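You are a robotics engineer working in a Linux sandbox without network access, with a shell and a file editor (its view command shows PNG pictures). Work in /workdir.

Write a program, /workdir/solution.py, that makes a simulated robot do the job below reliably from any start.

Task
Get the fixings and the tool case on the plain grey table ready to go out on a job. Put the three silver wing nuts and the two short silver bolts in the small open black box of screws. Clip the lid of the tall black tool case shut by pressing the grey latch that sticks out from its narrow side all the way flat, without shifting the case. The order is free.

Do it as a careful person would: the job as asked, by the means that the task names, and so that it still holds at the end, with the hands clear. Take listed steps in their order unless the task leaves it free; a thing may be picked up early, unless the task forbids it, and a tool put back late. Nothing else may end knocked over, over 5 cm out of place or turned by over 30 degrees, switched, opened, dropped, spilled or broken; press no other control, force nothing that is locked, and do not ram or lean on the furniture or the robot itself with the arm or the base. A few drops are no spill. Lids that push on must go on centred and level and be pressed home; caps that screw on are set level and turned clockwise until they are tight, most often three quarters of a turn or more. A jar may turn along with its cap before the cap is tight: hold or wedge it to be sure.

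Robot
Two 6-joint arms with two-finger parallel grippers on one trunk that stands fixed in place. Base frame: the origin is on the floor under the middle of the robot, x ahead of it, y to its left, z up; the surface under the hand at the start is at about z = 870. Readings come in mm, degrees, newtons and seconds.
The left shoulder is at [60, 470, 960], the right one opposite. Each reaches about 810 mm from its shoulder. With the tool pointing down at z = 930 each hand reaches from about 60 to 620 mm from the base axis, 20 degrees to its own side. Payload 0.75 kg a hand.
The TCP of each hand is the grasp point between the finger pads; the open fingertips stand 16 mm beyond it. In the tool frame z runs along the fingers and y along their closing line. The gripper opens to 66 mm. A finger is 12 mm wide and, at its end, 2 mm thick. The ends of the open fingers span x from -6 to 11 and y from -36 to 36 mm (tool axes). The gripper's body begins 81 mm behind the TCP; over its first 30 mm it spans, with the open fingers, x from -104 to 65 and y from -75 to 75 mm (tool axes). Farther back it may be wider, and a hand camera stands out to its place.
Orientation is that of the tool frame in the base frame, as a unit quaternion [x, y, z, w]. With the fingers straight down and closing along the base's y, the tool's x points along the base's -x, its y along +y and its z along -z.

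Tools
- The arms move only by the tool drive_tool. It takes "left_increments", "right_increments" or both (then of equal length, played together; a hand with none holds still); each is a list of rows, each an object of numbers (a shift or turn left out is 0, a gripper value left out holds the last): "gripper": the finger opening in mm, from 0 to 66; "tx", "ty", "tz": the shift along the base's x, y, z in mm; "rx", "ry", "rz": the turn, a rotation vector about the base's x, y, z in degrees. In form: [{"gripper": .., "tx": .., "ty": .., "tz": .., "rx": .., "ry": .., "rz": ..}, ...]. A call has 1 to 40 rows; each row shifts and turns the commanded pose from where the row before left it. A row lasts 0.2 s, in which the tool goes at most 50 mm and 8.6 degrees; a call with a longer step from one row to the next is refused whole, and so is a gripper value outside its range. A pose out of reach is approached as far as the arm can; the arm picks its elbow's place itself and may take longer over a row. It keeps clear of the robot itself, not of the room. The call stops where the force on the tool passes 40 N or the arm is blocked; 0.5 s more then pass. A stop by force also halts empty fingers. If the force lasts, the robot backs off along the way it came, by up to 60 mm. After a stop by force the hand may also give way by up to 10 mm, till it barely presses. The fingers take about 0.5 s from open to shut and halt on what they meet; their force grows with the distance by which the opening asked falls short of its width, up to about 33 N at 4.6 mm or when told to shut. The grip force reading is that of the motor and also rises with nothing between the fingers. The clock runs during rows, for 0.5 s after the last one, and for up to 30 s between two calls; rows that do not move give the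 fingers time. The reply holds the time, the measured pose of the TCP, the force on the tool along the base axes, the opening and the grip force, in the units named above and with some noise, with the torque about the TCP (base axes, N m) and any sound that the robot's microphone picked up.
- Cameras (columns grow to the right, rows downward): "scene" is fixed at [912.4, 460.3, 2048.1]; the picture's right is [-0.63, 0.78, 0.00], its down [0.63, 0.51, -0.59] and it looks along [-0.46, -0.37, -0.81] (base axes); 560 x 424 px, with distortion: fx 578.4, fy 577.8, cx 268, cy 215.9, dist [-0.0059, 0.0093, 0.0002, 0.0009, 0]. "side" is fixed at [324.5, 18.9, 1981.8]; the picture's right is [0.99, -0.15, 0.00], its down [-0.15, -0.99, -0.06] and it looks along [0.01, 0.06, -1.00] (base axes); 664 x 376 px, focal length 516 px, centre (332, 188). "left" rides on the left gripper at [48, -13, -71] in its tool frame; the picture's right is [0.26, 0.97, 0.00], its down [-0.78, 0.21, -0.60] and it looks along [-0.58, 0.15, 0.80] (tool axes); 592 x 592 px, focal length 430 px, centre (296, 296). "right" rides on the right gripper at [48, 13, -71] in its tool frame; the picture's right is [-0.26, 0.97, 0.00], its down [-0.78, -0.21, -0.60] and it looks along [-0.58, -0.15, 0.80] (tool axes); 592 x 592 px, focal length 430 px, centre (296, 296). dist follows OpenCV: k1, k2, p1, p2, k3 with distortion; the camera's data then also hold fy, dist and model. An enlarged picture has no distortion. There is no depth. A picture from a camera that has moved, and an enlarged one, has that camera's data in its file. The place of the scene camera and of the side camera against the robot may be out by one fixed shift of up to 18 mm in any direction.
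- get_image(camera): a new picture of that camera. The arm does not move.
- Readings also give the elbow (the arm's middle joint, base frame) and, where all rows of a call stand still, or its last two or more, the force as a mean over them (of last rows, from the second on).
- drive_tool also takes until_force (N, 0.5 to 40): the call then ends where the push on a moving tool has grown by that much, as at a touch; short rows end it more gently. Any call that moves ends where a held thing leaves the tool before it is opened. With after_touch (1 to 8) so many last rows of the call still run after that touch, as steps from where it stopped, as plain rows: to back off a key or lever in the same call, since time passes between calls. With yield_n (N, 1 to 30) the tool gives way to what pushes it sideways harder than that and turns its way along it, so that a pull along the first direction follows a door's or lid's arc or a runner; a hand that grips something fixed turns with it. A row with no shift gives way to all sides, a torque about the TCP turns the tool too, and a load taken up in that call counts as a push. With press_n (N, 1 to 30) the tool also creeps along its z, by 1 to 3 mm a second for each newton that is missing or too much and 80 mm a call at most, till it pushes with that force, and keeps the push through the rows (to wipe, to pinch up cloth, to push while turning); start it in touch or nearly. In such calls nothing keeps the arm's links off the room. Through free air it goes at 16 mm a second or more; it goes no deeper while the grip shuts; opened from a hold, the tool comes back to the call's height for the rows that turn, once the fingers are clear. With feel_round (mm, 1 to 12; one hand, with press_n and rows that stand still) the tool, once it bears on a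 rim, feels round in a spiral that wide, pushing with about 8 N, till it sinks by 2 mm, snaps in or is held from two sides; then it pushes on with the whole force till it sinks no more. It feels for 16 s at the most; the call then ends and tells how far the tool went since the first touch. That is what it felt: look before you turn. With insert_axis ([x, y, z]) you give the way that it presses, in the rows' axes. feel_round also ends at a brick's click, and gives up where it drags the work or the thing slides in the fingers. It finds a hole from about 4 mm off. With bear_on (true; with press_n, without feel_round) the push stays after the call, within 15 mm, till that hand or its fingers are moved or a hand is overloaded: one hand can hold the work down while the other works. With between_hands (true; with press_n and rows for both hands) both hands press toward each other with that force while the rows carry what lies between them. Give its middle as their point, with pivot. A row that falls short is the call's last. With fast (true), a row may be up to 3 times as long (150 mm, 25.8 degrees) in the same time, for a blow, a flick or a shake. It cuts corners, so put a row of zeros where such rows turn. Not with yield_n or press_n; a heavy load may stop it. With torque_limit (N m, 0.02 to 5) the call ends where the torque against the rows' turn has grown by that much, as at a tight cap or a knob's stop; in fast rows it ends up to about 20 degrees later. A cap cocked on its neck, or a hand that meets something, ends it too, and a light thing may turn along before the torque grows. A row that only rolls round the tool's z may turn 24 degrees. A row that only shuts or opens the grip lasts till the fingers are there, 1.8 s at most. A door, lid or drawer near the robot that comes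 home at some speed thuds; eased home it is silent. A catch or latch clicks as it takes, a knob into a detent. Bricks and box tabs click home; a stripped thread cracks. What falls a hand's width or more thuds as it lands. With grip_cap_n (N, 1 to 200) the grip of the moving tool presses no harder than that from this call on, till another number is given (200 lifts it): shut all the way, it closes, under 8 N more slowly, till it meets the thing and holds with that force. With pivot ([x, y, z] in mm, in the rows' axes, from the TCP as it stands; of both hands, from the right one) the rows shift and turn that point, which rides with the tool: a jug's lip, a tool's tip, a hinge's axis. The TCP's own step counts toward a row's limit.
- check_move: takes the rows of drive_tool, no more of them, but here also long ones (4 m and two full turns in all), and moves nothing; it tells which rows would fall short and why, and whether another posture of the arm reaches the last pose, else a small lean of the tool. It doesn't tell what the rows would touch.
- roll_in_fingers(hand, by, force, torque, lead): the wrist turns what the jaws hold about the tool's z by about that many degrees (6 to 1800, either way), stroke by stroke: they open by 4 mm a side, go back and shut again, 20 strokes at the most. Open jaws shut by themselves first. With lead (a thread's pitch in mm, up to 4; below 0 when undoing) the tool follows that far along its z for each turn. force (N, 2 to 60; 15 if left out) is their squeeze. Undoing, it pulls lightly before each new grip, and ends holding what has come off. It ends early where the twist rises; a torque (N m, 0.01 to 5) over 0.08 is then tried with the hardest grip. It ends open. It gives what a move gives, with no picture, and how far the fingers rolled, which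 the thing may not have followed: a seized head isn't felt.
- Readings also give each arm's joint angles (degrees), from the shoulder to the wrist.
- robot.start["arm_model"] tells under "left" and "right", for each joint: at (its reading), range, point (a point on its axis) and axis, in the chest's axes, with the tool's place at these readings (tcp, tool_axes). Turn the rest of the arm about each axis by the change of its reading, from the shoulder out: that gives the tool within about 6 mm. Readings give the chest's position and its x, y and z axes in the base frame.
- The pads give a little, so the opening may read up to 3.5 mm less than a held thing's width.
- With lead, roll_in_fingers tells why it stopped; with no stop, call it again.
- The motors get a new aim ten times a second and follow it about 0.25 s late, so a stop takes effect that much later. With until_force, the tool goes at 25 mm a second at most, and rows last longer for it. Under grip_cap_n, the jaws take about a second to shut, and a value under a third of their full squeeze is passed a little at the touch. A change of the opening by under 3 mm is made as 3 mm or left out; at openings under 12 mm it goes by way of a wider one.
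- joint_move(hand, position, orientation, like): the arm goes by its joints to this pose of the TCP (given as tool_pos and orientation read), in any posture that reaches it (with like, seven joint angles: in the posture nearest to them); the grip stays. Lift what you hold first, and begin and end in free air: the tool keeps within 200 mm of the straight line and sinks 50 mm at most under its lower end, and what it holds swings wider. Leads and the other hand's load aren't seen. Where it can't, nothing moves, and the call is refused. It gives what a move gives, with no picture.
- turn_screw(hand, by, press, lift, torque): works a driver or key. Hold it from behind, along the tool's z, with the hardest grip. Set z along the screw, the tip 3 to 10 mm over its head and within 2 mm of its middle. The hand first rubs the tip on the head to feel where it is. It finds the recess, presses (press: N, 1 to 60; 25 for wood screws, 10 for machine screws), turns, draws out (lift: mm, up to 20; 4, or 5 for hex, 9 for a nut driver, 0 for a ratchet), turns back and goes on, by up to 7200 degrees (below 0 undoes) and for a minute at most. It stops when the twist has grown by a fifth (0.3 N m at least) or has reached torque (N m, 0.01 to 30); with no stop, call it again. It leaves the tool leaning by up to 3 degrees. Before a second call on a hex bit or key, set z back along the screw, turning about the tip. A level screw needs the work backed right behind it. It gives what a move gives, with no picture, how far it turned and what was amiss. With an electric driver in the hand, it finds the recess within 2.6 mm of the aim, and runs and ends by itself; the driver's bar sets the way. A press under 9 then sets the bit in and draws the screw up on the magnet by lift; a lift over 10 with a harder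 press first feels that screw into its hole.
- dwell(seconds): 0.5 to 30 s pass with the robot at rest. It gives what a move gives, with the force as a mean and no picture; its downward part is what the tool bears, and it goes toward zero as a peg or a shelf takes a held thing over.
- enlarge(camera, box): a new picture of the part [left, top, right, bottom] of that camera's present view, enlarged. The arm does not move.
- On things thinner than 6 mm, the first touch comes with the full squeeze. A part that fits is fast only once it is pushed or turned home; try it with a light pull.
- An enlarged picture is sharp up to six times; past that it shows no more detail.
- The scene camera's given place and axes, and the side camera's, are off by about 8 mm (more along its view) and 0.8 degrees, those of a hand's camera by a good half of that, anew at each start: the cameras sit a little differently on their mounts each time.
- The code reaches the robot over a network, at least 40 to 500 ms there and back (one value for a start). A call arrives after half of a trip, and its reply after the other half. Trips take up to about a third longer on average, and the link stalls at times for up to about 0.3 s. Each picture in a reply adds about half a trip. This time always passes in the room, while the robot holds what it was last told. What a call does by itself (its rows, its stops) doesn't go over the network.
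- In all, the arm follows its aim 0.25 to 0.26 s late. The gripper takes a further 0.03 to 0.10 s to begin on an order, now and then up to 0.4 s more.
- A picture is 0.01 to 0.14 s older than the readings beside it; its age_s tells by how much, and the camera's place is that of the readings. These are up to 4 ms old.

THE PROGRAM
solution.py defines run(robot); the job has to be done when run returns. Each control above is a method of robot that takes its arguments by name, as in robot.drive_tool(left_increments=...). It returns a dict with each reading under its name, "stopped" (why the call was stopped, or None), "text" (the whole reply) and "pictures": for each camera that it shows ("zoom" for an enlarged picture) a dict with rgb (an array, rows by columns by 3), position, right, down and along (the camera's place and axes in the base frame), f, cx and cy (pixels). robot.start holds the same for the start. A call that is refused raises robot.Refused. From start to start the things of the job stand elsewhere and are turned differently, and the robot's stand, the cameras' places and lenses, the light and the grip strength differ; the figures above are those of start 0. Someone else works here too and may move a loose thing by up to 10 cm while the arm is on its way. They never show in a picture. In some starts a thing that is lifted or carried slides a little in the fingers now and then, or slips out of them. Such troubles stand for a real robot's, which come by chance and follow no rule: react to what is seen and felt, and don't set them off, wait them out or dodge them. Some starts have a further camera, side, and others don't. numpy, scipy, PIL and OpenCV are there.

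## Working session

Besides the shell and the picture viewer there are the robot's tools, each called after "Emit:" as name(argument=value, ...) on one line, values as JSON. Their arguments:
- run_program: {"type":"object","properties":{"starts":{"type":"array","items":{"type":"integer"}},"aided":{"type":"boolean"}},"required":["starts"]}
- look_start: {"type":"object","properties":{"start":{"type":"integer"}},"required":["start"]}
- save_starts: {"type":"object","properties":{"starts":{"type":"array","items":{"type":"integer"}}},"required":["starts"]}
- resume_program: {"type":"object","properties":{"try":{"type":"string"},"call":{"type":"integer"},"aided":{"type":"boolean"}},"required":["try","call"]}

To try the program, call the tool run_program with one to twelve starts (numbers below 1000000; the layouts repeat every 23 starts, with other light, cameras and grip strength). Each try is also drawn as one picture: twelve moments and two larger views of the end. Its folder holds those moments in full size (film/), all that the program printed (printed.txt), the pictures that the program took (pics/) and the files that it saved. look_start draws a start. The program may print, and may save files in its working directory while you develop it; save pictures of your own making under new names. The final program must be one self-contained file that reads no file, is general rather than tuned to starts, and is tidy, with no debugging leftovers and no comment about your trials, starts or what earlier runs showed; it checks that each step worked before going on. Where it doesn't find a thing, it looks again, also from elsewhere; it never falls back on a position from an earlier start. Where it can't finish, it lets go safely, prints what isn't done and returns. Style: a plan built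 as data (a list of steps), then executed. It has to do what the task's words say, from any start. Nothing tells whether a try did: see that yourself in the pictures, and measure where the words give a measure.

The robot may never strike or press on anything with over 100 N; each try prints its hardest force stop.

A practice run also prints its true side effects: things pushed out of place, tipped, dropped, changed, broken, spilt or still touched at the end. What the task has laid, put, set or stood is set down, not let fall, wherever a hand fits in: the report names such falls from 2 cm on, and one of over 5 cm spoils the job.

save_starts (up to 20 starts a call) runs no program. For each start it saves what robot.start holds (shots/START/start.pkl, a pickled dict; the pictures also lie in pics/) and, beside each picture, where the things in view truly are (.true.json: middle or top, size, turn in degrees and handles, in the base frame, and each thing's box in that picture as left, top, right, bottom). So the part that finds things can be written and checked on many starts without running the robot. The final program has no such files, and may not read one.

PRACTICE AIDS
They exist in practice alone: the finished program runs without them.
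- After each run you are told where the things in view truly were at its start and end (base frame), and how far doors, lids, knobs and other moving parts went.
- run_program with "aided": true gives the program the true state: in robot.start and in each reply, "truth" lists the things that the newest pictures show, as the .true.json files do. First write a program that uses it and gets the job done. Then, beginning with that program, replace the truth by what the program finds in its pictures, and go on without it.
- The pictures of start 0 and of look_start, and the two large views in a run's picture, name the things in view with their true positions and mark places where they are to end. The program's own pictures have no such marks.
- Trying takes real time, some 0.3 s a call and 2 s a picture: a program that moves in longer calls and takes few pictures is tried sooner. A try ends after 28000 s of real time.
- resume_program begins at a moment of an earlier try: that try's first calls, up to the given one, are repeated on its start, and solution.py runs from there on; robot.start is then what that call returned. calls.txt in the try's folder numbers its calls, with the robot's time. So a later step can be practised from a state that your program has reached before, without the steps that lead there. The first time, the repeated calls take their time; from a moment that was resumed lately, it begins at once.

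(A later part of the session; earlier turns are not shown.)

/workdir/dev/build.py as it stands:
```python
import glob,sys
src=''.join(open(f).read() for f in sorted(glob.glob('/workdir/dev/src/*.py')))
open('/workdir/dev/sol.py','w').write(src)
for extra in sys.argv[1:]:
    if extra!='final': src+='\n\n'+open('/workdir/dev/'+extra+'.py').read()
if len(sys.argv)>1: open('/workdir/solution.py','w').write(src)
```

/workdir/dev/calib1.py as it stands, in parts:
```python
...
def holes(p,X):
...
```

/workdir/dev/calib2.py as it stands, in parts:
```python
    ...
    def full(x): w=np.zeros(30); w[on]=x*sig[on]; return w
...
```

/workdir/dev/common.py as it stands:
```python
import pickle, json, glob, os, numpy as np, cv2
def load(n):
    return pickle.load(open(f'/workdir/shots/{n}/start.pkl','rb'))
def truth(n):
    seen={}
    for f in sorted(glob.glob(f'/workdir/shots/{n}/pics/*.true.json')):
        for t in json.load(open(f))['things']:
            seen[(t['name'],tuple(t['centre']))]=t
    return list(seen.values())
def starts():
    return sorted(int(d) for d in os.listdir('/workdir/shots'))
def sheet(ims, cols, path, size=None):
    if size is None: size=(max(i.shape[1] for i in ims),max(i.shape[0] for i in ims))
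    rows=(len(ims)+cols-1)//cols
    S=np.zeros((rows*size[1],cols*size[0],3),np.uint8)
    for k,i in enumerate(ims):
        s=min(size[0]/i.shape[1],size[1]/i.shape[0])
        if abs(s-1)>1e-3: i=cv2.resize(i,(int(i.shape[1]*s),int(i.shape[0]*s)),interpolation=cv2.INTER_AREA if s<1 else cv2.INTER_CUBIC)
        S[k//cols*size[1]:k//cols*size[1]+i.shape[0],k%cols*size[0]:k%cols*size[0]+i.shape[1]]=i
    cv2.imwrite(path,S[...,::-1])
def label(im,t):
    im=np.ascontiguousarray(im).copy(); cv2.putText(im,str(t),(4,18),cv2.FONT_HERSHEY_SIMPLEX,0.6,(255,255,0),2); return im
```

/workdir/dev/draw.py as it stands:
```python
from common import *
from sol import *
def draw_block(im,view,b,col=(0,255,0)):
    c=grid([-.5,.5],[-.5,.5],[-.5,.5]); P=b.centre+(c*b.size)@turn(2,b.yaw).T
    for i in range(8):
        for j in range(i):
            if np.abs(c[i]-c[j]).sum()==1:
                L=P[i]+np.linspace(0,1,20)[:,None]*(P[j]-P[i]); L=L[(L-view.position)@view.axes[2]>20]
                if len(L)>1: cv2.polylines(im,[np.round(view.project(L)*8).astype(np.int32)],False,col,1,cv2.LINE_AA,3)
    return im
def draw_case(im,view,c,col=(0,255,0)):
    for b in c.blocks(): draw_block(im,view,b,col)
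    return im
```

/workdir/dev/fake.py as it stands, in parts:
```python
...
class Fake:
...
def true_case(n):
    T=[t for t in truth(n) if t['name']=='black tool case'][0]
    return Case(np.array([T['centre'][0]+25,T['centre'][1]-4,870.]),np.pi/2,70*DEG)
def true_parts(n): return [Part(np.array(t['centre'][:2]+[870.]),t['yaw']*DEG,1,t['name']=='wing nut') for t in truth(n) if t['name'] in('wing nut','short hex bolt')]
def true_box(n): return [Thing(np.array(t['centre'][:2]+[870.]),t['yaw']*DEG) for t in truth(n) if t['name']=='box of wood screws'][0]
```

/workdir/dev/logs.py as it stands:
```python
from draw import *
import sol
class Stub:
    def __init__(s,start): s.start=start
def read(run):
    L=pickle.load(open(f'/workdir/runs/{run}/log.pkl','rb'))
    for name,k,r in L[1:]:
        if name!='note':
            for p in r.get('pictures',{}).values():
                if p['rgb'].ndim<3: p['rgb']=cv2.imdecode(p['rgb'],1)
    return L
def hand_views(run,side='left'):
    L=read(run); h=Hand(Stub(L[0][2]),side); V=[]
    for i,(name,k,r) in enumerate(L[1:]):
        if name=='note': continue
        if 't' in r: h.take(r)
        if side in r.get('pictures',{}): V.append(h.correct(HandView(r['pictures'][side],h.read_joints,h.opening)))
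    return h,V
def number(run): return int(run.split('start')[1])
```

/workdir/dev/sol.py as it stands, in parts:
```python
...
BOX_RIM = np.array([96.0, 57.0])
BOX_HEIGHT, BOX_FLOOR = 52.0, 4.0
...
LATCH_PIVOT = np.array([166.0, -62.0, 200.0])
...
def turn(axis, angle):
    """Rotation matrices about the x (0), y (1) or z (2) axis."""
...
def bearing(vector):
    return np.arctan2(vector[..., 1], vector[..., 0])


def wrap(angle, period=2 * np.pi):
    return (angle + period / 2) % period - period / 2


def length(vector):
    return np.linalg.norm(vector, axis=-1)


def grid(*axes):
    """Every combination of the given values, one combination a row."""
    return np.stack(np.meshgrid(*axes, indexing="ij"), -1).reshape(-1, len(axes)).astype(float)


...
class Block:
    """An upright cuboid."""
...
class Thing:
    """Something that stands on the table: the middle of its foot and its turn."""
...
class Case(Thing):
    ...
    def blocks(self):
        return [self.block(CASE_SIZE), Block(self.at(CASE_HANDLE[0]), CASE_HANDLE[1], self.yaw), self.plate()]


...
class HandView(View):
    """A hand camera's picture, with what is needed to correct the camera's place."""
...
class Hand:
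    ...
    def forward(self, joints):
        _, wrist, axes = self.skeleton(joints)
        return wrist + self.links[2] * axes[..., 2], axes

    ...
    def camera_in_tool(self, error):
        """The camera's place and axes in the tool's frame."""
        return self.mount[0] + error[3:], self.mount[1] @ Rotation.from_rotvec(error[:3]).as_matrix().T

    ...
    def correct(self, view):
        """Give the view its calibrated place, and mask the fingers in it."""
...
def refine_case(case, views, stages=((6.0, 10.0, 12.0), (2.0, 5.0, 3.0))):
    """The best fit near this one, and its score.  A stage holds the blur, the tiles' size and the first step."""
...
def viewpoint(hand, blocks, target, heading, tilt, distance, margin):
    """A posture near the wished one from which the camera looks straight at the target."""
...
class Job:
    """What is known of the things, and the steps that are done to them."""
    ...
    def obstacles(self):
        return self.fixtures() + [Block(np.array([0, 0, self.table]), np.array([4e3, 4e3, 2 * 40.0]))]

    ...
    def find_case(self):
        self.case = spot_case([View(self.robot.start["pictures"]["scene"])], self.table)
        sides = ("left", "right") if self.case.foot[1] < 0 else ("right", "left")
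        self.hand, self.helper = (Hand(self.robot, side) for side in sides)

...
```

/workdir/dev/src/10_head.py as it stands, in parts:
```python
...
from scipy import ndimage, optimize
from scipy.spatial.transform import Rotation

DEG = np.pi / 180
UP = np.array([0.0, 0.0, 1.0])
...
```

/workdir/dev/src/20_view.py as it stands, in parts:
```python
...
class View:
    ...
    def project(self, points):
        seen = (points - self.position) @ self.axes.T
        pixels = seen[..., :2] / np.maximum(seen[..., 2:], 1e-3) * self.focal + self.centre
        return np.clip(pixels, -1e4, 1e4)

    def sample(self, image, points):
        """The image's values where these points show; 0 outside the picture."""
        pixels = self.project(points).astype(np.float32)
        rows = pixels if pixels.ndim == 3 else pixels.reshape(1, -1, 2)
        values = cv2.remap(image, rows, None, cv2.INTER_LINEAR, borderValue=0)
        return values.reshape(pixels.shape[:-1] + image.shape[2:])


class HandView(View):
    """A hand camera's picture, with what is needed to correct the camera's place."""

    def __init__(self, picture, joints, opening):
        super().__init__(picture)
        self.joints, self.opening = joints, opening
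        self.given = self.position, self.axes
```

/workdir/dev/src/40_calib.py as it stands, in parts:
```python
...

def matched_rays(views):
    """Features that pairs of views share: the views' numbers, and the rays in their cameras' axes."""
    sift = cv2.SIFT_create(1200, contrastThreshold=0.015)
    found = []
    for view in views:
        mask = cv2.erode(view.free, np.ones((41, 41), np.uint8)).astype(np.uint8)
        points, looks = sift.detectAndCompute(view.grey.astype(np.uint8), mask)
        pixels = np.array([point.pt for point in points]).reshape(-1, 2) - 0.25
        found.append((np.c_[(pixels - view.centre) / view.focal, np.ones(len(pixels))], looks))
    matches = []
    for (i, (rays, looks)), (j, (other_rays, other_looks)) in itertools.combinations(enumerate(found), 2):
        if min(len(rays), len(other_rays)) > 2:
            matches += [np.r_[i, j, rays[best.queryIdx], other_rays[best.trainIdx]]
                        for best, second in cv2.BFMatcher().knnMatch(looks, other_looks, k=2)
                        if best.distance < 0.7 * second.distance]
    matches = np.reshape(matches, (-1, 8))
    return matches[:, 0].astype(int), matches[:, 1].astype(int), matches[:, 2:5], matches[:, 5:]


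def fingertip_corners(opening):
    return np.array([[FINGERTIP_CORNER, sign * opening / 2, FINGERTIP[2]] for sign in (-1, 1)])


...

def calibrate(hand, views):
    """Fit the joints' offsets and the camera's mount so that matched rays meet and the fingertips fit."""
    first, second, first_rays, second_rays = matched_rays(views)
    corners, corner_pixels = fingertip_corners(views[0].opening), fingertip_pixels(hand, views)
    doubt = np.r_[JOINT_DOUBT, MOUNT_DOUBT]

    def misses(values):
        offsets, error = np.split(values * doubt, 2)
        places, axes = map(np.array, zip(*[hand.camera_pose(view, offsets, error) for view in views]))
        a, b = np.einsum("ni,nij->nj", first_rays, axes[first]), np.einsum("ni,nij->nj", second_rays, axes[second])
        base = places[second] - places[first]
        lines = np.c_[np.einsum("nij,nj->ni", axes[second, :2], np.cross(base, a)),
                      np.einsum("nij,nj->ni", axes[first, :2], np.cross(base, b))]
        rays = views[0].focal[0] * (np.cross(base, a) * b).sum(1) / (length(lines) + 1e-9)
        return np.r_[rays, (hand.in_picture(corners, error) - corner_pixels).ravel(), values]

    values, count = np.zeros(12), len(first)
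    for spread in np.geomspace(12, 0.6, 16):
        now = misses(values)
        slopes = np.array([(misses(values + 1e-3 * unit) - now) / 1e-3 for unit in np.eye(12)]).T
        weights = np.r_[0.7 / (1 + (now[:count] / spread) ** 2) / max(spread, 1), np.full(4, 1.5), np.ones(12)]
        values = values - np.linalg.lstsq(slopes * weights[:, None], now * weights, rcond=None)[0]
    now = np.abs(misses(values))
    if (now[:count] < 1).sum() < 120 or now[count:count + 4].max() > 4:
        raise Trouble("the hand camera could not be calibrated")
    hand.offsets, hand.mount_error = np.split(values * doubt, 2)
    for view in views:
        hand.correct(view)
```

```bash
cd /workdir/dev; python3 - <<'E'
s=open('src/20_view.py').read()
s=s.replace('''        return values.reshape(pixels.shape[:-1] + image.shape[2:])
''','''        return values.reshape(pixels.shape[:-1] + image.shape[2:])

    def rays(self, points):
        """The rays to these points, in the camera's axes, at a depth of 1."""
        return np.c_[(self.project(points) - self.centre) / self.focal, np.ones(len(points))]


class Chart:
    """A level square, on which pictures are laid out as if seen from straight above."""

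    def __init__(self, centre, half, pitch):
        self.pitch, self.size = pitch, 2 * int(half / pitch) + 1
        self.corner = centre - np.array([1, 1, 0]) * (self.size // 2) * pitch

    def at(self, pixels):
        pixels = np.asarray(pixels, float)
        return self.corner + np.concatenate([pixels * self.pitch, np.zeros_like(pixels[..., :1])], -1)

    def draw(self, view, image, rise=0.0):
        """The view's image on the chart, when that is raised by so much."""
        to_camera = view.axes @ np.column_stack([[self.pitch, 0, 0], [0, self.pitch, 0],
                                                 self.corner + rise * UP - view.position])
        lens = np.array([[view.focal[0], 0, view.centre[0]], [0, view.focal[1], view.centre[1]], [0, 0, 1]])
        drawn = cv2.warpPerspective(image, lens @ to_camera, (self.size, self.size),
                                    flags=cv2.INTER_LINEAR | cv2.WARP_INVERSE_MAP)
        steps = np.arange(self.size)
        drawn[steps * to_camera[2, 0] + steps[:, None] * to_camera[2, 1] + to_camera[2, 2] < 10] = 0
        return drawn
''')
open('src/20_view.py','w').write(s)
s=open('src/40_calib.py').read()
a=s.index('def matched_rays'); b=s.index('def fingertip_corners')
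s=s[:a]+'''def features(view, chart):
    """Features of the view on the chart: their places there, their rays and their descriptions."""
    free = cv2.erode(chart.draw(view, view.free), np.ones((15, 15), np.uint8)) > 0.99
    light = np.log(chart.draw(view, cv2.GaussianBlur(view.grey, (0, 0), 0.6)) + 20)
    detail = light - cv2.GaussianBlur(light, (0, 0), 8)
    image = np.uint8(128 + 127 * detail / np.sqrt(detail ** 2 + 0.1))
    sift = cv2.SIFT_create(contrastThreshold=0.015)
    points = {point.pt: point for point in sift.detect(image, free.astype(np.uint8))}.values()
    points = sorted(points, key=lambda point: -point.response)[:1500]
    for point in points:
        point.angle = 0
    points, looks = sift.compute(image, points)
    places = chart.at(np.reshape([point.pt for point in points], (-1, 2)) - 0.25)
    return places, view.rays(places), looks


def matched_rays(views, chart):
    """Features that pairs of views share: the views' numbers, and the rays in their cameras' axes."""
    found, matches = [features(view, chart) for view in views], []
    for i, j in itertools.combinations(range(len(views)), 2):
        (places, rays, looks), (other_places, other_rays, other_looks) = found[i], found[j]
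        if min(len(places), len(other_places)) > 2:
            unlike = cdist(looks, other_looks) + 1e3 * (cdist(places, other_places) > 110)
            best, second = np.partition(unlike, 1)[:, :2].T
            partner = unlike.argmin(1)
            good = (best < 0.75 * np.minimum(second, 400)) & (unlike.argmin(0)[partner] == np.arange(len(best)))
            matches += [np.r_[i, j, a, b] for a, b in zip(rays[good], other_rays[partner[good]])]
    matches = np.reshape(matches, (-1, 8))
    return matches[:, 0].astype(int), matches[:, 1].astype(int), matches[:, 2:5], matches[:, 5:]


'''+s[b:]
s=s.replace("def calibrate(hand, views):","def calibrate(hand, views, chart):").replace("matched_rays(views)\n","matched_rays(views, chart)\n")
s=s.replace('''    now = np.abs(misses(values))
''','''    now = np.abs(misses(values))
    if DEBUG: print(count, (now[:count] < 1).sum(), np.median(now[:count][now[:count]<2]).round(2), now[count:count+4], np.bincount(np.r_[first[now[:count]<1], second[now[:count]<1]]), 'sd', np.sqrt(np.diag(np.linalg.inv((slopes * weights[:, None]).T @ (slopes * weights[:, None]))))*doubt/np.r_[[DEG]*9,1,1,1])
''')
open('src/40_calib.py','w').write(s)
s=open('src/10_head.py').read()
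s=s.replace("from scipy.spatial.transform","from scipy.spatial.distance import cdist\nfrom scipy.spatial.transform").replace("DEG = np.pi","DEBUG = False\nDEG = np.pi")
open('src/10_head.py','w').write(s)
E
python3 build.py; cat > t_cal.py <<'E'
from logs import *
from fake import true_case, true_parts
import time,sys
from calib1 import holes
np.set_printoptions(precision=1,suppress=True,linewidth=200); sol.DEBUG=True
def nuts(V,n):
    out=[]
    for p in true_parts(n):
        if not p.upright_nut: continue
        X=p.foot+[0,0,10]; obs=[]
        for v in V:
            if v.sample(v.free,X[None])[0]<1: continue
            hh=holes(dict(rgb=v.rgb,position=v.position,right=v.axes[0],down=v.axes[1],along=v.axes[2],f=v.focal[0],cx=v.centre[0],cy=v.centre[1]),X[None])
            if hh: obs.append((v,hh[0][1]))
        if len(obs)>1:
            s=optimize.least_squares(lambda x:np.ravel([v.project(x)-u for v,u in obs]),X,loss='soft_l1'); out.append(np.r_[s.x-X,len(obs),np.abs(s.fun).mean()])
    return np.array(out)
if __name__=='__main__':
  for run in sorted(os.listdir('../runs')):
    if not run.startswith(sys.argv[1]): continue
    h,V=hand_views(run); t0=time.time(); c=true_case(number(run)); print(run,end=' ')
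    try: calibrate(h,V,Chart(c.at([330,-120,0]),420,0.8))
    except Trouble as e: print(e); continue
    print('   off',h.offsets/DEG,h.mount_error[:3]/DEG,h.mount_error[3:],'%.1fs'%(time.time()-t0),*nuts(V,number(run)))
E
python3 t_cal.py 008
```

```text
008_start10 593 284 0.35 [0.1 0.1 0.1 0.2] [ 96  87  77  68  65 108  45  22] sd [0.1 0.4 0.2 0.1 0.2 0.2 0.1 0.1 0.2 0.2 0.2 0.2]
   off [-0.  -0.4 -0.3 -0.1  0.5 -4.1] [ 0.  -0.  -0.2] [ 5.3 -2.   2.5] 4.1s [ 0.1  0.4 -0.1  2.   0. ] [0.1 0.7 2.9 3.  0.2] [ 1.8 -0.5 -0.   2.   0. ]
008_start13 574 284 0.34 [0.1 0.1 0.  0. ] [ 41  65  84  93  89 125  45  26] sd [0.1 0.4 0.2 0.  0.2 0.2 0.1 0.1 0.2 0.2 0.2 0.2]
   off [ 0.  -0.6 -0.1 -0.9  0.4 -1.4] [0.2 0.2 0.1] [ 0.2 -0.8  2.7] 4.0s [-1.6 -1.5  2.8  2.   0. ] [-0.1 -2.3  3.1  2.   0. ] [-2.4 -1.2  3.5  2.   0.2]
008_start21 351 139 0.42 [0.1 0.3 0.1 0.2] [53 50 45 36 31 48 14  1] sd [0.1 0.5 0.3 0.1 0.3 0.3 0.1 0.1 0.2 0.2 0.2 0.3]
   off [-0.  -0.1  0.1 -2.9 -1.3  1.3] [-0.1  0.2 -0.3] [-7.2  0.5  4.2] 4.1s [-2.4 -8.9 -2.6  4.   0.2] [ 1.1 -8.8 -1.9  2.   0.1] [ -2.6 -10.7  -2.6   4.    0.2]
008_start3 546 269 0.45 [0.1 0.2 0.  0.3] [ 73  96 105  51  74  90  40   9] sd [0.1 0.4 0.3 0.1 0.3 0.2 0.1 0.1 0.2 0.2 0.2 0.3]
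   off [ 0.   0.1  0.  -0.5 -0.1  7.5] [ 0.2 -0.4 -0.2] [-0.8 -6.8  1.3] 3.6s [ 0.5 -2.2 -3.5  5.   0.1] [ 0.5 -1.4 -4.   3.   0.2] [ 2.3 -4.  -5.1  2.   0.2]
008_start4 890 520 0.34 [0.1 0.  0.1 0.2] [ 48 144 154 179 161 181  90  83] sd [0.1 0.3 0.2 0.  0.2 0.2 0.1 0.1 0.2 0.3 0.2 0.2]
   off [-0.   0.1  0.1 -0.1  0.5  0.9] [-0.  -0.7 -0.2] [ 2.2  2.3 -3.3] 2.8s [-3.2  0.7 -3.3  2.   0.1] [-2.9  0.7 -3.8  2.   0.1]
008_start7 677 327 0.35 [0.  0.2 0.1 0.3] [ 15  70 107  90 121 162  61  28] sd [0.1 0.3 0.1 0.1 0.1 0.2 0.1 0.1 0.2 0.2 0.2 0.2]
   off [-0.  -0.3  0.1 -2.6 -0.3  2. ] [-0.6 -0.5 -0.3] [-2.9 -3.3  4.1] 4.0s [-2.1 -6.2 -1.2  3.   0.3]
```

```bash
cd /workdir/dev; python3 - <<'E'
from logs import *
from fake import true_case
ims=[]
for run in ['008_start21','008_start10']:
    h,V=hand_views(run); c=true_case(number(run)); calibrate(h,V,Chart(c.at([330,-120,0]),420,0.8))
    ch=Chart(c.at([370,20,4]),240,0.8)
    ims+=[ch.draw(v,v.rgb) for v in V[:6]]
sheet(ims,4,'/workdir/view/a.png',(480,480))
E
```

```text
(no output)
```

View /workdir/view/a.png

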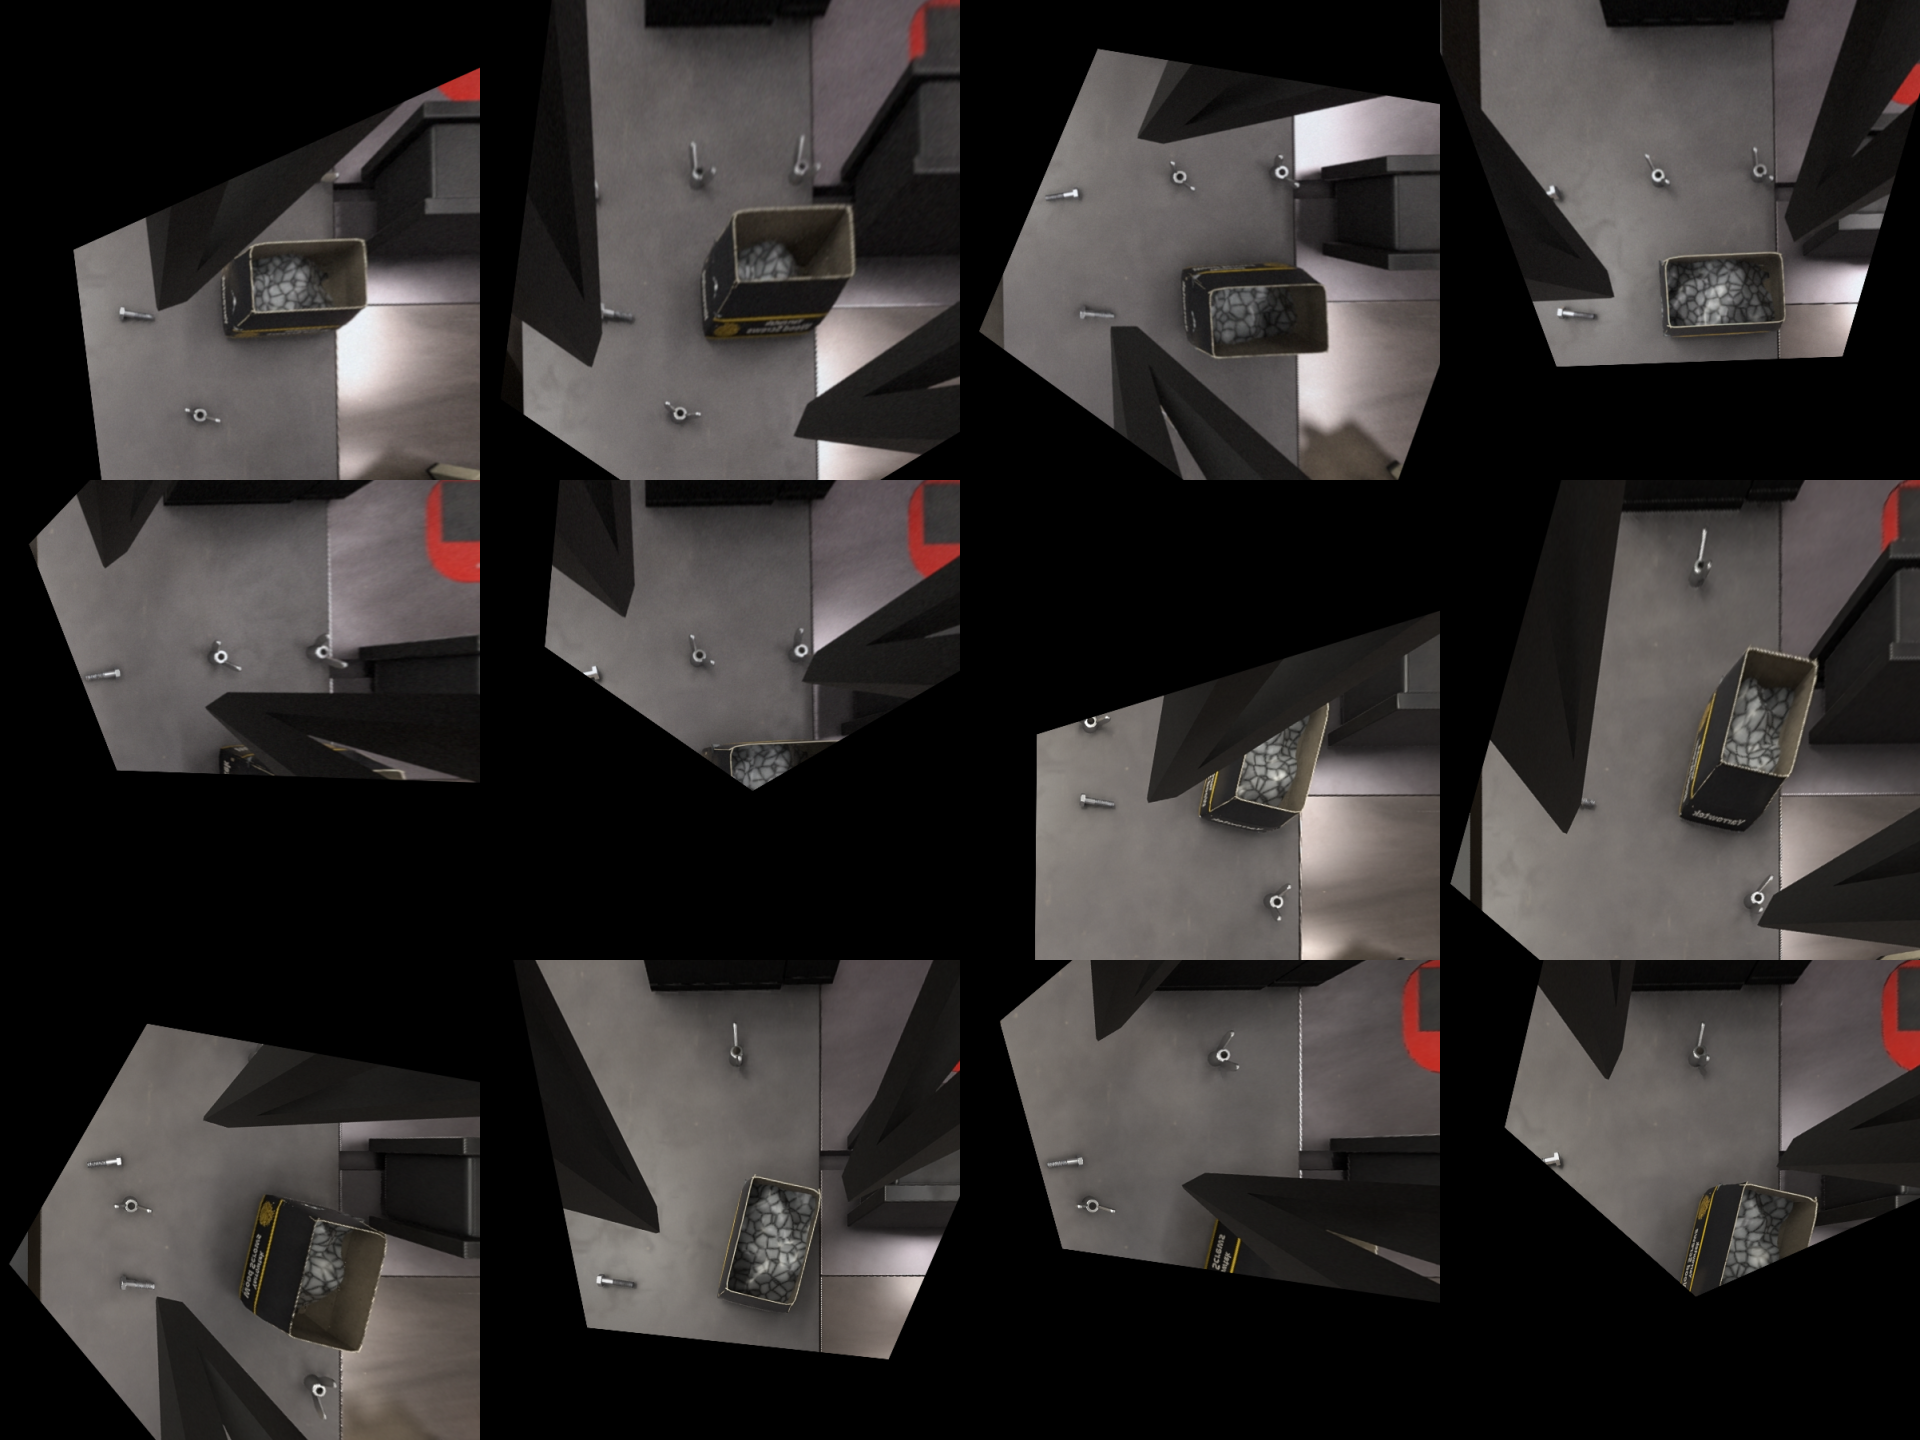

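```bash
cd /workdir/dev; cat > src/60_things.py <<'E'


# ---------------------------------------------------------------- finding the box and the parts

def soften(image, spread):
    return cv2.GaussianBlur(image.astype(np.float32), (0, 0), spread)


def unhidden(view, blocks):
    """The view's free pixels, less those that show one of the blocks."""
    free = view.free.copy()
    for block in blocks:
        points = block.sides(25.0)[0]
        corners = block.centre + grid(*[[-0.5, 0.5]] * 3) * block.size @ turn(2, block.yaw).T
        points = np.vstack([points, corners])
        points = points[(points - view.position) @ view.axes[2] > 30]
        if len(points) > 2:
            cv2.fillConvexPoly(free, cv2.convexHull(np.round(view.project(points)).astype(np.int32)), 0.0)
    return free


def rim_points(box, spacing=4.0):
    """Points along the four sides of the box's rim, a side to a row."""
    along = np.linspace(-0.42, 0.42, int(BOX_RIM[0] / spacing))
    sides = [grid(along, [-0.5]), grid(along, [0.5]), grid([-0.5], along), grid([0.5], along)]
    return box.at(np.concatenate([np.array(sides) * BOX_RIM, np.full((4, len(along), 1), BOX_HEIGHT)], -1))


def rim_light(view, chart, spread):
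    """How much each place at the rim's height looks like a thin, pale, yellowish line; and where it is seen."""
    rgb = chart.draw(view, view.rgb, BOX_HEIGHT).astype(np.float32)
    light = np.log(soften(1.5 * rgb[..., 1] - 0.5 * rgb[..., 2], 0.5).clip(0) + 15)
    width = 2 * int(3.5 / chart.pitch) + 1
    line = cv2.morphologyEx(light, cv2.MORPH_TOPHAT, np.ones((width, width), np.uint8))
    seen = chart.draw(view, view.free, BOX_HEIGHT) > 0.99
    return soften(np.minimum(line, 0.5) * 2 * seen, spread / chart.pitch), soften(seen, spread / chart.pitch)


def find_box(views, chart):
    """The box, found by its pale rim, or None."""
    lights, seen = np.sum([rim_light(view, chart, 1.0) for view in views], 0)
    image = (lights / np.maximum(seen, 1.0) - 0.12 * np.minimum(seen, 1.0)).astype(np.float32)
    best = (-np.inf, None)
    for yaw in np.arange(0, 180, 3) * DEG:
        size = 2 * int(BOX_RIM[0] * 0.6 / chart.pitch) + 1
        sides = []
        for side in rim_points(Thing(np.zeros(3), yaw), 2.0):
            kernel = np.zeros((size, size), np.float32)
            columns, rows = np.round(side[:, :2] / chart.pitch + size // 2).astype(int).T
            np.add.at(kernel, (rows, columns), 1 / len(side))
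            sides.append(cv2.filter2D(image, -1, kernel, borderType=cv2.BORDER_CONSTANT))
        scores = np.sort(sides, 0)[:3].mean(0)
        place = np.unravel_index(scores.argmax(), scores.shape)[::-1]
        best = max(best, (scores.max(), Thing(chart.at(place), yaw)), key=lambda entry: entry[0])
    score, box = best

    def misfit(step):
        pixels = chart.pixels(rim_points(Thing(box.at([step[0], step[1], 0]), box.yaw + step[2] / 50)))
        return -ndimage.map_coordinates(image, pixels.reshape(-1, 2).T[::-1], order=1).mean()

    step = optimize.minimize(misfit, np.zeros(3), method="Nelder-Mead",
                             options=dict(initial_simplex=np.eye(4, 3, -1), xatol=0.1)).x
    if DEBUG: print('box score %.2f' % score, end=' ')
    return Thing(box.at([step[0], step[1], 0]), box.yaw + step[2] / 50) if score > 0.1 else None


def contrast(view, free, chart, rise):
    """How much lighter than its surroundings each place at this height is; and where it is seen."""
    grey = chart.draw(view, view.grey, rise)
    seen = cv2.erode(chart.draw(view, free, rise), np.ones((3, 3), np.uint8)) > 0.99
    if seen.any():
        grey[~seen] = np.median(grey[seen])
    ground = cv2.medianBlur(grey.astype(np.uint8), 2 * int(14 / chart.pitch) + 1).astype(np.float32)
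    return np.log((grey + 15) / (ground + 15)) * seen, seen.astype(np.float32)
E
python3 - <<'E'
s=open('src/20_view.py').read()
s=s.replace('''    def draw(self''','''    def pixels(self, points):
        return (points - self.corner)[..., :2] / self.pitch

    def draw(self''')
open('src/20_view.py','w').write(s)
s=open('src/40_calib.py').read()
s=s.replace("< 120","< 60"); open('src/40_calib.py','w').write(s)
E
python3 build.py; cat >> logs.py <<'E'
def calibrated(run):
    from fake import true_case
    h,V=hand_views(run); f=f'/workdir/runs/{run}/cal.pkl'
    if os.path.exists(f): h.offsets,h.mount_error=pickle.load(open(f,'rb')); [h.correct(v) for v in V]
    else:
        W=[v for v in V if v.opening>60][:9]
        calibrate(h,W,Chart(true_case(number(run)).at([330,-120,0]),420,0.8)); pickle.dump((h.offsets,h.mount_error),open(f,'wb')); [h.correct(v) for v in V]
    return h,V
def runs(prefix): return [r for r in sorted(os.listdir('/workdir/runs')) if r.startswith(tuple(prefix.split(',')))]
np.set_printoptions(precision=1,suppress=True,linewidth=200)
E
python3 - <<'E'
from logs import *
from fake import true_case,true_box
import time
ims=[]
for run in runs('008'):
    h,V=calibrated(run); n=number(run); c=true_case(n); t0=time.time(); sol.DEBUG=True
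    b=find_box(V,Chart(c.at([380,20,0]),260,1.0)); tb=true_box(n); print(run,b.foot-tb.foot,round(wrap(b.yaw-tb.yaw,np.pi)/DEG,1),'%.1fs'%(time.time()-t0))
    c,_=refine_case(c,V); print('    case',c.foot-true_case(n).foot,round(c.yaw/DEG,1),round(c.opening/DEG,1),c.at(LATCH_PIVOT)-true_case(n).at(LATCH_PIVOT))
    ch=Chart(c.at([380,20,0]),240,1.0); blocks=c.blocks()+[Block(b.at([0,0,26]),np.array([112,74,58.]),b.yaw)]
    C,S=np.moveaxis(np.array([contrast(v,unhidden(v,blocks),ch,4.5) for v in V]),1,0)
    B=np.array([soften(np.minimum(np.abs(soften(x,0.5)),0.3),1.0) for x in C]); B[S<1]=np.nan
    M=np.nan_to_num(np.nanmedian(B,0),nan=0); ims.append(np.dstack([np.clip(M*1000,0,255)]*2+[np.clip(M*1000+(S.sum(0)<2)*90,0,255)]).astype(np.uint8))
sheet(ims,3,'/workdir/view/a.png')
E
```

```text
box score 0.16 008_start10 [4.9 0.4 0. ] -0.1 1.9s
    case [ 4.2 -4.4  0. ] 92.0 68.8 [-1.6 -2.3  0. ]
574 284 0.34 [0.1 0.1 0.  0. ] [ 41  65  84  93  89 125  45  26] sd [0.1 0.4 0.2 0.  0.2 0.2 0.1 0.1 0.2 0.2 0.2 0.2]
box score 0.16 008_start13 [-0.9 -8.2  0. ] 0.2 2.0s
    case [ 2.  -7.7  0. ] 92.2 69.5 [-4.5 -5.4  0. ]
351 139 0.42 [0.1 0.3 0.1 0.2] [53 50 45 36 31 48 14  1] sd [0.1 0.5 0.3 0.1 0.3 0.3 0.1 0.1 0.2 0.2 0.2 0.3]
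box score 0.31 008_start21 [  1.4 -11.8   0. ] -1.2 2.1s
    case [ -4.9 -12.    0. ] 89.9 68.4 [ -4.7 -12.1   0. ]
546 269 0.45 [0.1 0.2 0.  0.3] [ 73  96 105  51  74  90  40   9] sd [0.1 0.4 0.3 0.1 0.3 0.2 0.1 0.1 0.2 0.2 0.2 0.3]
box score 0.38 008_start3 [ 0.9 -1.4  0. ] 0.2 2.2s
    case [ 2.9 -4.8  0. ] 91.0 74.6 [ 0.1 -3.8  0. ]
890 520 0.34 [0.1 0.  0.1 0.2] [ 48 144 154 179 161 181  90  83] sd [0.1 0.3 0.2 0.  0.2 0.2 0.1 0.1 0.2 0.3 0.2 0.2]
box score 0.32 008_start4 [-2.   0.6  0. ] 0.7 2.1s
    case [-0.1 -1.5  0. ] 90.7 65.1 [-2.2 -0.7  0. ]
677 327 0.35 [0.  0.2 0.1 0.3] [ 15  70 107  90 121 162  61  28] sd [0.1 0.3 0.1 0.1 0.1 0.2 0.1 0.1 0.2 0.2 0.2 0.2]
box score 0.22 008_start7 [-5.3 -9.2  0. ] -0.1 2.0s
    case [ -9.3 -10.2   0. ] 89.4 68.9 [ -7.6 -10.8   0. ]<stdin>:12: RuntimeWarning: All-NaN slice encountered
```

View /workdir/view/a.png

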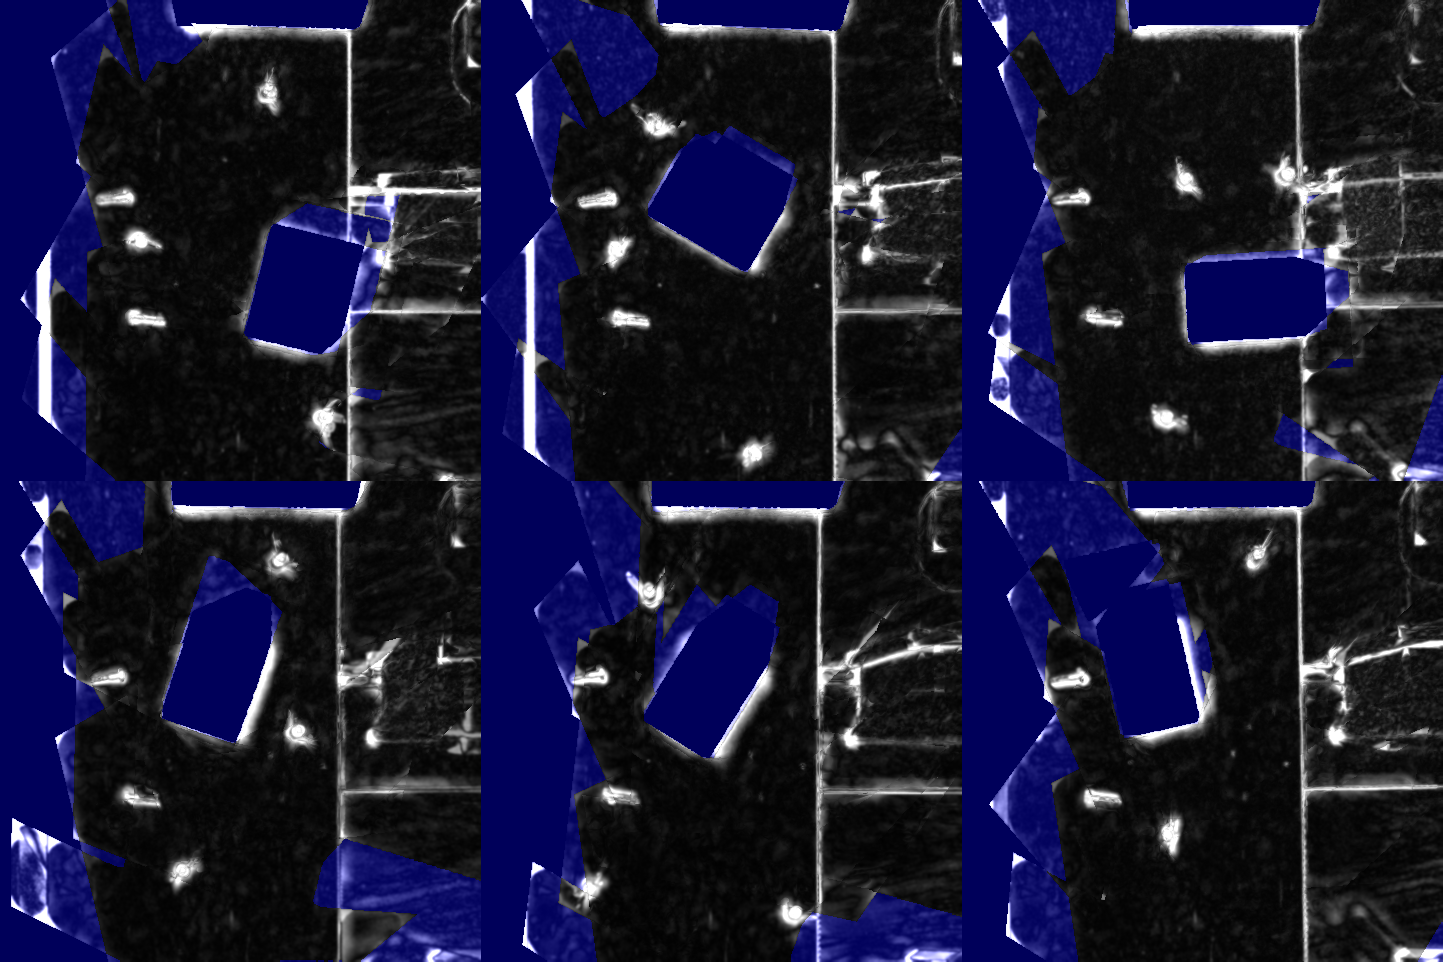

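```bash
cd /workdir/dev; python3 - <<'E'
from logs import *
from fake import true_case,true_box
from t_cal import nuts
sol.DEBUG=False
for run in runs('008'):
    h,V=calibrated(run); n=number(run); c=true_case(n)
    i,j,a,b=matched_rays(V,Chart(c.at([330,-120,0]),420,0.8))
    P=np.array([v.position for v in V]); A=np.array([v.axes for v in V])
    a=np.einsum('ni,nij->nj',a,A[i]); b=np.einsum('ni,nij->nj',b,A[j]); nrm=np.cross(a,b); base=P[j]-P[i]
    gap=np.abs((base*nrm).sum(1))/length(nrm); t=(np.cross(base,b)*nrm).sum(1)/(nrm**2).sum(1); X=P[i]+t[:,None]*a
    ok=(gap<0.7)&(length(nrm)>0.2)
    print(run,'nutdz',nuts(V,n)[:,2].mean().round(1),np.histogram(X[ok,2],np.arange(858,912,2))[0])
    Y=(X[ok]-c.foot); Y=Y[(Y[:,0]>100)&(Y[:,2]>20)&(Y[:,0]<250)&(Y[:,1]>200)]
    print('    ',np.unique(np.round(Y/10).astype(int)*10,axis=0)[:14].tolist())
    ch=Chart(c.at([350,0,0]),240,1.0); sc=[]
    for r in range(-12,13,2):
        C,S=np.moveaxis(np.array([contrast(v,v.free,ch,r) for v in V[:6]]),1,0); C=np.array([soften(x,1) for x in C]); C=C/np.sqrt(np.array([soften(x*x,5) for x in C])+2e-4)
        sc.append(((C.sum(0)**2-(C*C).sum(0)).sum()/1e3))
    print('    sweep',np.round(sc))
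E
```

```text
008_start10 nutdz 0.9 [ 0  0  0  1  1  2 11 28 36 21 17 16  5  4  3  3  9 22  7  8  6  6  0  0  1  0]
     [[100, 400, 70], [110, 400, 70], [220, 350, 70], [240, 360, 70]]
    sweep [127. 134. 143. 155. 172. 196. 227. 258. 274. 265. 236. 202. 176.]
008_start13 nutdz 3.1 [ 0  0  2  0  0  0  1  4 13 32 22 28 12 11  1  3  2 16 46  8  5  3  5  2  0  0]
     [[100, 320, 70], [190, 380, 70]]
    sweep [112. 122. 136. 150. 164. 179. 198. 223. 252. 276. 282. 265. 236.]
008_start21 nutdz -2.4 [ 0  0  1  1  3 14 10  6  7  5  9  2  1  8 14  8  8  4  2  0  3  3  2  0  1  0]
     [[100, 300, 60], [110, 380, 60], [120, 330, 50], [120, 330, 60], [120, 340, 60], [140, 340, 40], [150, 320, 60], [200, 300, 40]]
    sweep [124. 140. 158. 177. 203. 229. 241. 236. 220. 198. 175. 154. 138.]
008_start3 nutdz -4.2 [ 0  0  1  3 22 41 14 11  5 20  6  6  3  7  6  3  0  2  1  3  3  3  1  0  0  0]
     [[100, 390, 60], [110, 390, 60], [120, 330, 60], [120, 380, 60], [150, 350, 60], [160, 350, 60], [180, 350, 60], [200, 330, 60], [210, 330, 60]]
    sweep [141. 158. 178. 203. 229. 245. 244. 231. 211. 191. 173. 156. 146.]
008_start4 nutdz -3.6 [ 0  0  3  7 40 82 17  7  4  8  4  1  2 10 17 14  5  8  9 10  4  5  0  0  0  0]
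     [[100, 310, 60], [100, 330, 50], [110, 320, 60], [130, 340, 60], [140, 330, 60], [150, 350, 60], [190, 350, 60], [190, 360, 60], [200, 340, 60], [220, 380, 60], [230, 360, 60], [240, 300, 60], [240, 310, 60]]
    sweep [166. 189. 219. 258. 296. 309. 293. 266. 240. 215. 191. 171. 154.]
008_start7 nutdz -1.2 [ 0  0  0  1  1  8 44 36  8 10  7  8 26 29 22 10 10  4  2  2  2  1  2  0  1  0]
     [[100, 310, 70], [100, 320, 60], [110, 300, 60], [110, 310, 60], [210, 370, 70]]
    sweep [110. 127. 147. 171. 203. 243. 282. 294. 274. 242. 208. 177. 151.]
```

```bash
cd /workdir/dev; cat > opt_looks.py <<'E'
from fake import *
rng=np.random.default_rng(0)
P=grid(np.arange(180,661,20),np.arange(-80,221,20),[0])
jobs=[]
for n in (0,4,13):
    j=Job(Fake(n)); j.find_case(); j.case=true_case(n); jobs.append(j)
def cov(look):
    out=[];dev=0
    for j in jobs:
        t,hd,tl,d=look; h=j.hand
        q=viewpoint(h,j.obstacles(),j.case.at(t),j.case.yaw+np.pi+hd*DEG,tl*DEG,d,70.)
        v=h.correct(HandView(j.robot.start['pictures']['left'],h.read_joints,66.))
        p,a=h.forward(q); pl,ca=h.camera_in_tool(np.zeros(6)); v.position=p+a@pl; v.axes=ca@a.T
        X=j.case.at(P); s=v.position-X; f=cv2.erode(v.free,np.ones((35,35),np.uint8),borderValue=0)
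        out.append(v.sample(f,X)*np.clip((s[:,2]/length(s)-0.55)/0.2,0,1)*np.clip((560-length(s))/130,0,1))
        dev=max(dev,abs(wrap(bearing(a[:,1])-np.pi/2-(j.case.yaw+np.pi+hd*DEG))))
    return np.ravel(out),dev
L=[([int(rng.choice([240,300,360,420,480,540])),int(rng.choice([0,40,80,120,160])),0],int(rng.choice(np.arange(-45,151,15))),int(rng.choice([-30,-20,-10,0])),int(rng.choice([330,370,410]))) for _ in range(500)]
R=[]
for l in L:
    try:
        c,d=cov(l)
        if d<20*DEG: R.append((l,c))
    except Trouble: pass
print(len(R))
def val(S): 
    t=sum(R[i][1] for i in S); hs=np.array([R[i][0][1] for i in S])
    return (1-np.exp(-t/1.2)).mean()+0.0012*hs.std()
S=list(range(7))
for it in range(4):
    for k in range(7): S[k]=max(range(len(R)),key=lambda i:val(S[:k]+[i]+S[k+1:]))
for i in sorted(S,key=lambda i:R[i][0][1]): print(R[i][0])
print(np.round(sum(R[i][1] for i in S).reshape(3,25,16).min(0).T).astype(int))
E
python3 opt_looks.py
```

```text
387
([420, 120, 0], -45, -30, 370)
([540, 160, 0], -45, -10, 410)
([360, 0, 0], -15, -20, 370)
([480, 40, 0], 15, -30, 330)
([420, 80, 0], 150, -30, 410)
([420, 120, 0], 150, -30, 410)
([360, 160, 0], 150, -30, 370)
[[0 0 1 2 2 2 1 2 2 3 2 1 1 2 3 3 3 3 4 4 3 3 3 2 2]
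 [0 0 1 2 3 2 2 2 2 2 3 3 3 2 3 3 4 4 4 4 3 3 3 2 2]
 [1 1 2 2 3 2 2 2 2 2 2 3 3 3 4 4 4 4 5 5 4 3 3 2 2]
 [1 1 2 2 3 3 3 2 2 2 2 3 4 4 4 4 6 7 6 5 5 4 3 2 2]
 [1 1 3 3 3 3 3 3 3 3 3 3 4 5 6 6 6 6 7 6 5 5 3 2 2]
 [1 1 3 3 3 3 3 3 3 3 3 5 6 6 6 6 6 6 6 7 5 5 4 3 2]
 [1 1 3 3 3 3 3 4 4 5 6 6 6 6 6 6 6 6 6 6 5 5 4 3 2]
 [1 2 3 3 3 4 4 5 5 6 6 6 6 6 6 6 6 6 7 6 5 5 4 4 2]
 [1 2 2 3 4 5 5 6 6 6 6 6 6 6 6 6 7 7 7 6 5 5 4 4 2]
 [1 2 3 4 5 6 6 6 6 6 6 6 5 6 6 6 7 7 7 6 5 5 5 4 2]
 [1 2 4 5 5 6 6 6 6 5 5 6 6 6 6 6 7 7 6 6 5 5 5 4 2]
 [2 3 4 4 5 5 5 5 4 4 4 5 5 5 5 6 7 7 6 6 5 5 5 3 2]
 [2 3 3 4 5 5 4 4 4 4 4 5 5 5 5 5 6 6 5 4 4 5 5 4 3]
 [2 3 3 4 4 4 4 4 4 4 3 4 4 4 5 5 5 4 3 4 4 3 4 3 3]
 [2 3 3 3 4 4 4 4 4 4 3 3 3 4 4 4 4 3 2 3 3 3 3 3 2]
 [2 3 3 3 3 4 4 4 4 3 2 2 3 3 3 3 2 1 1 2 2 2 1 2 0]]
```

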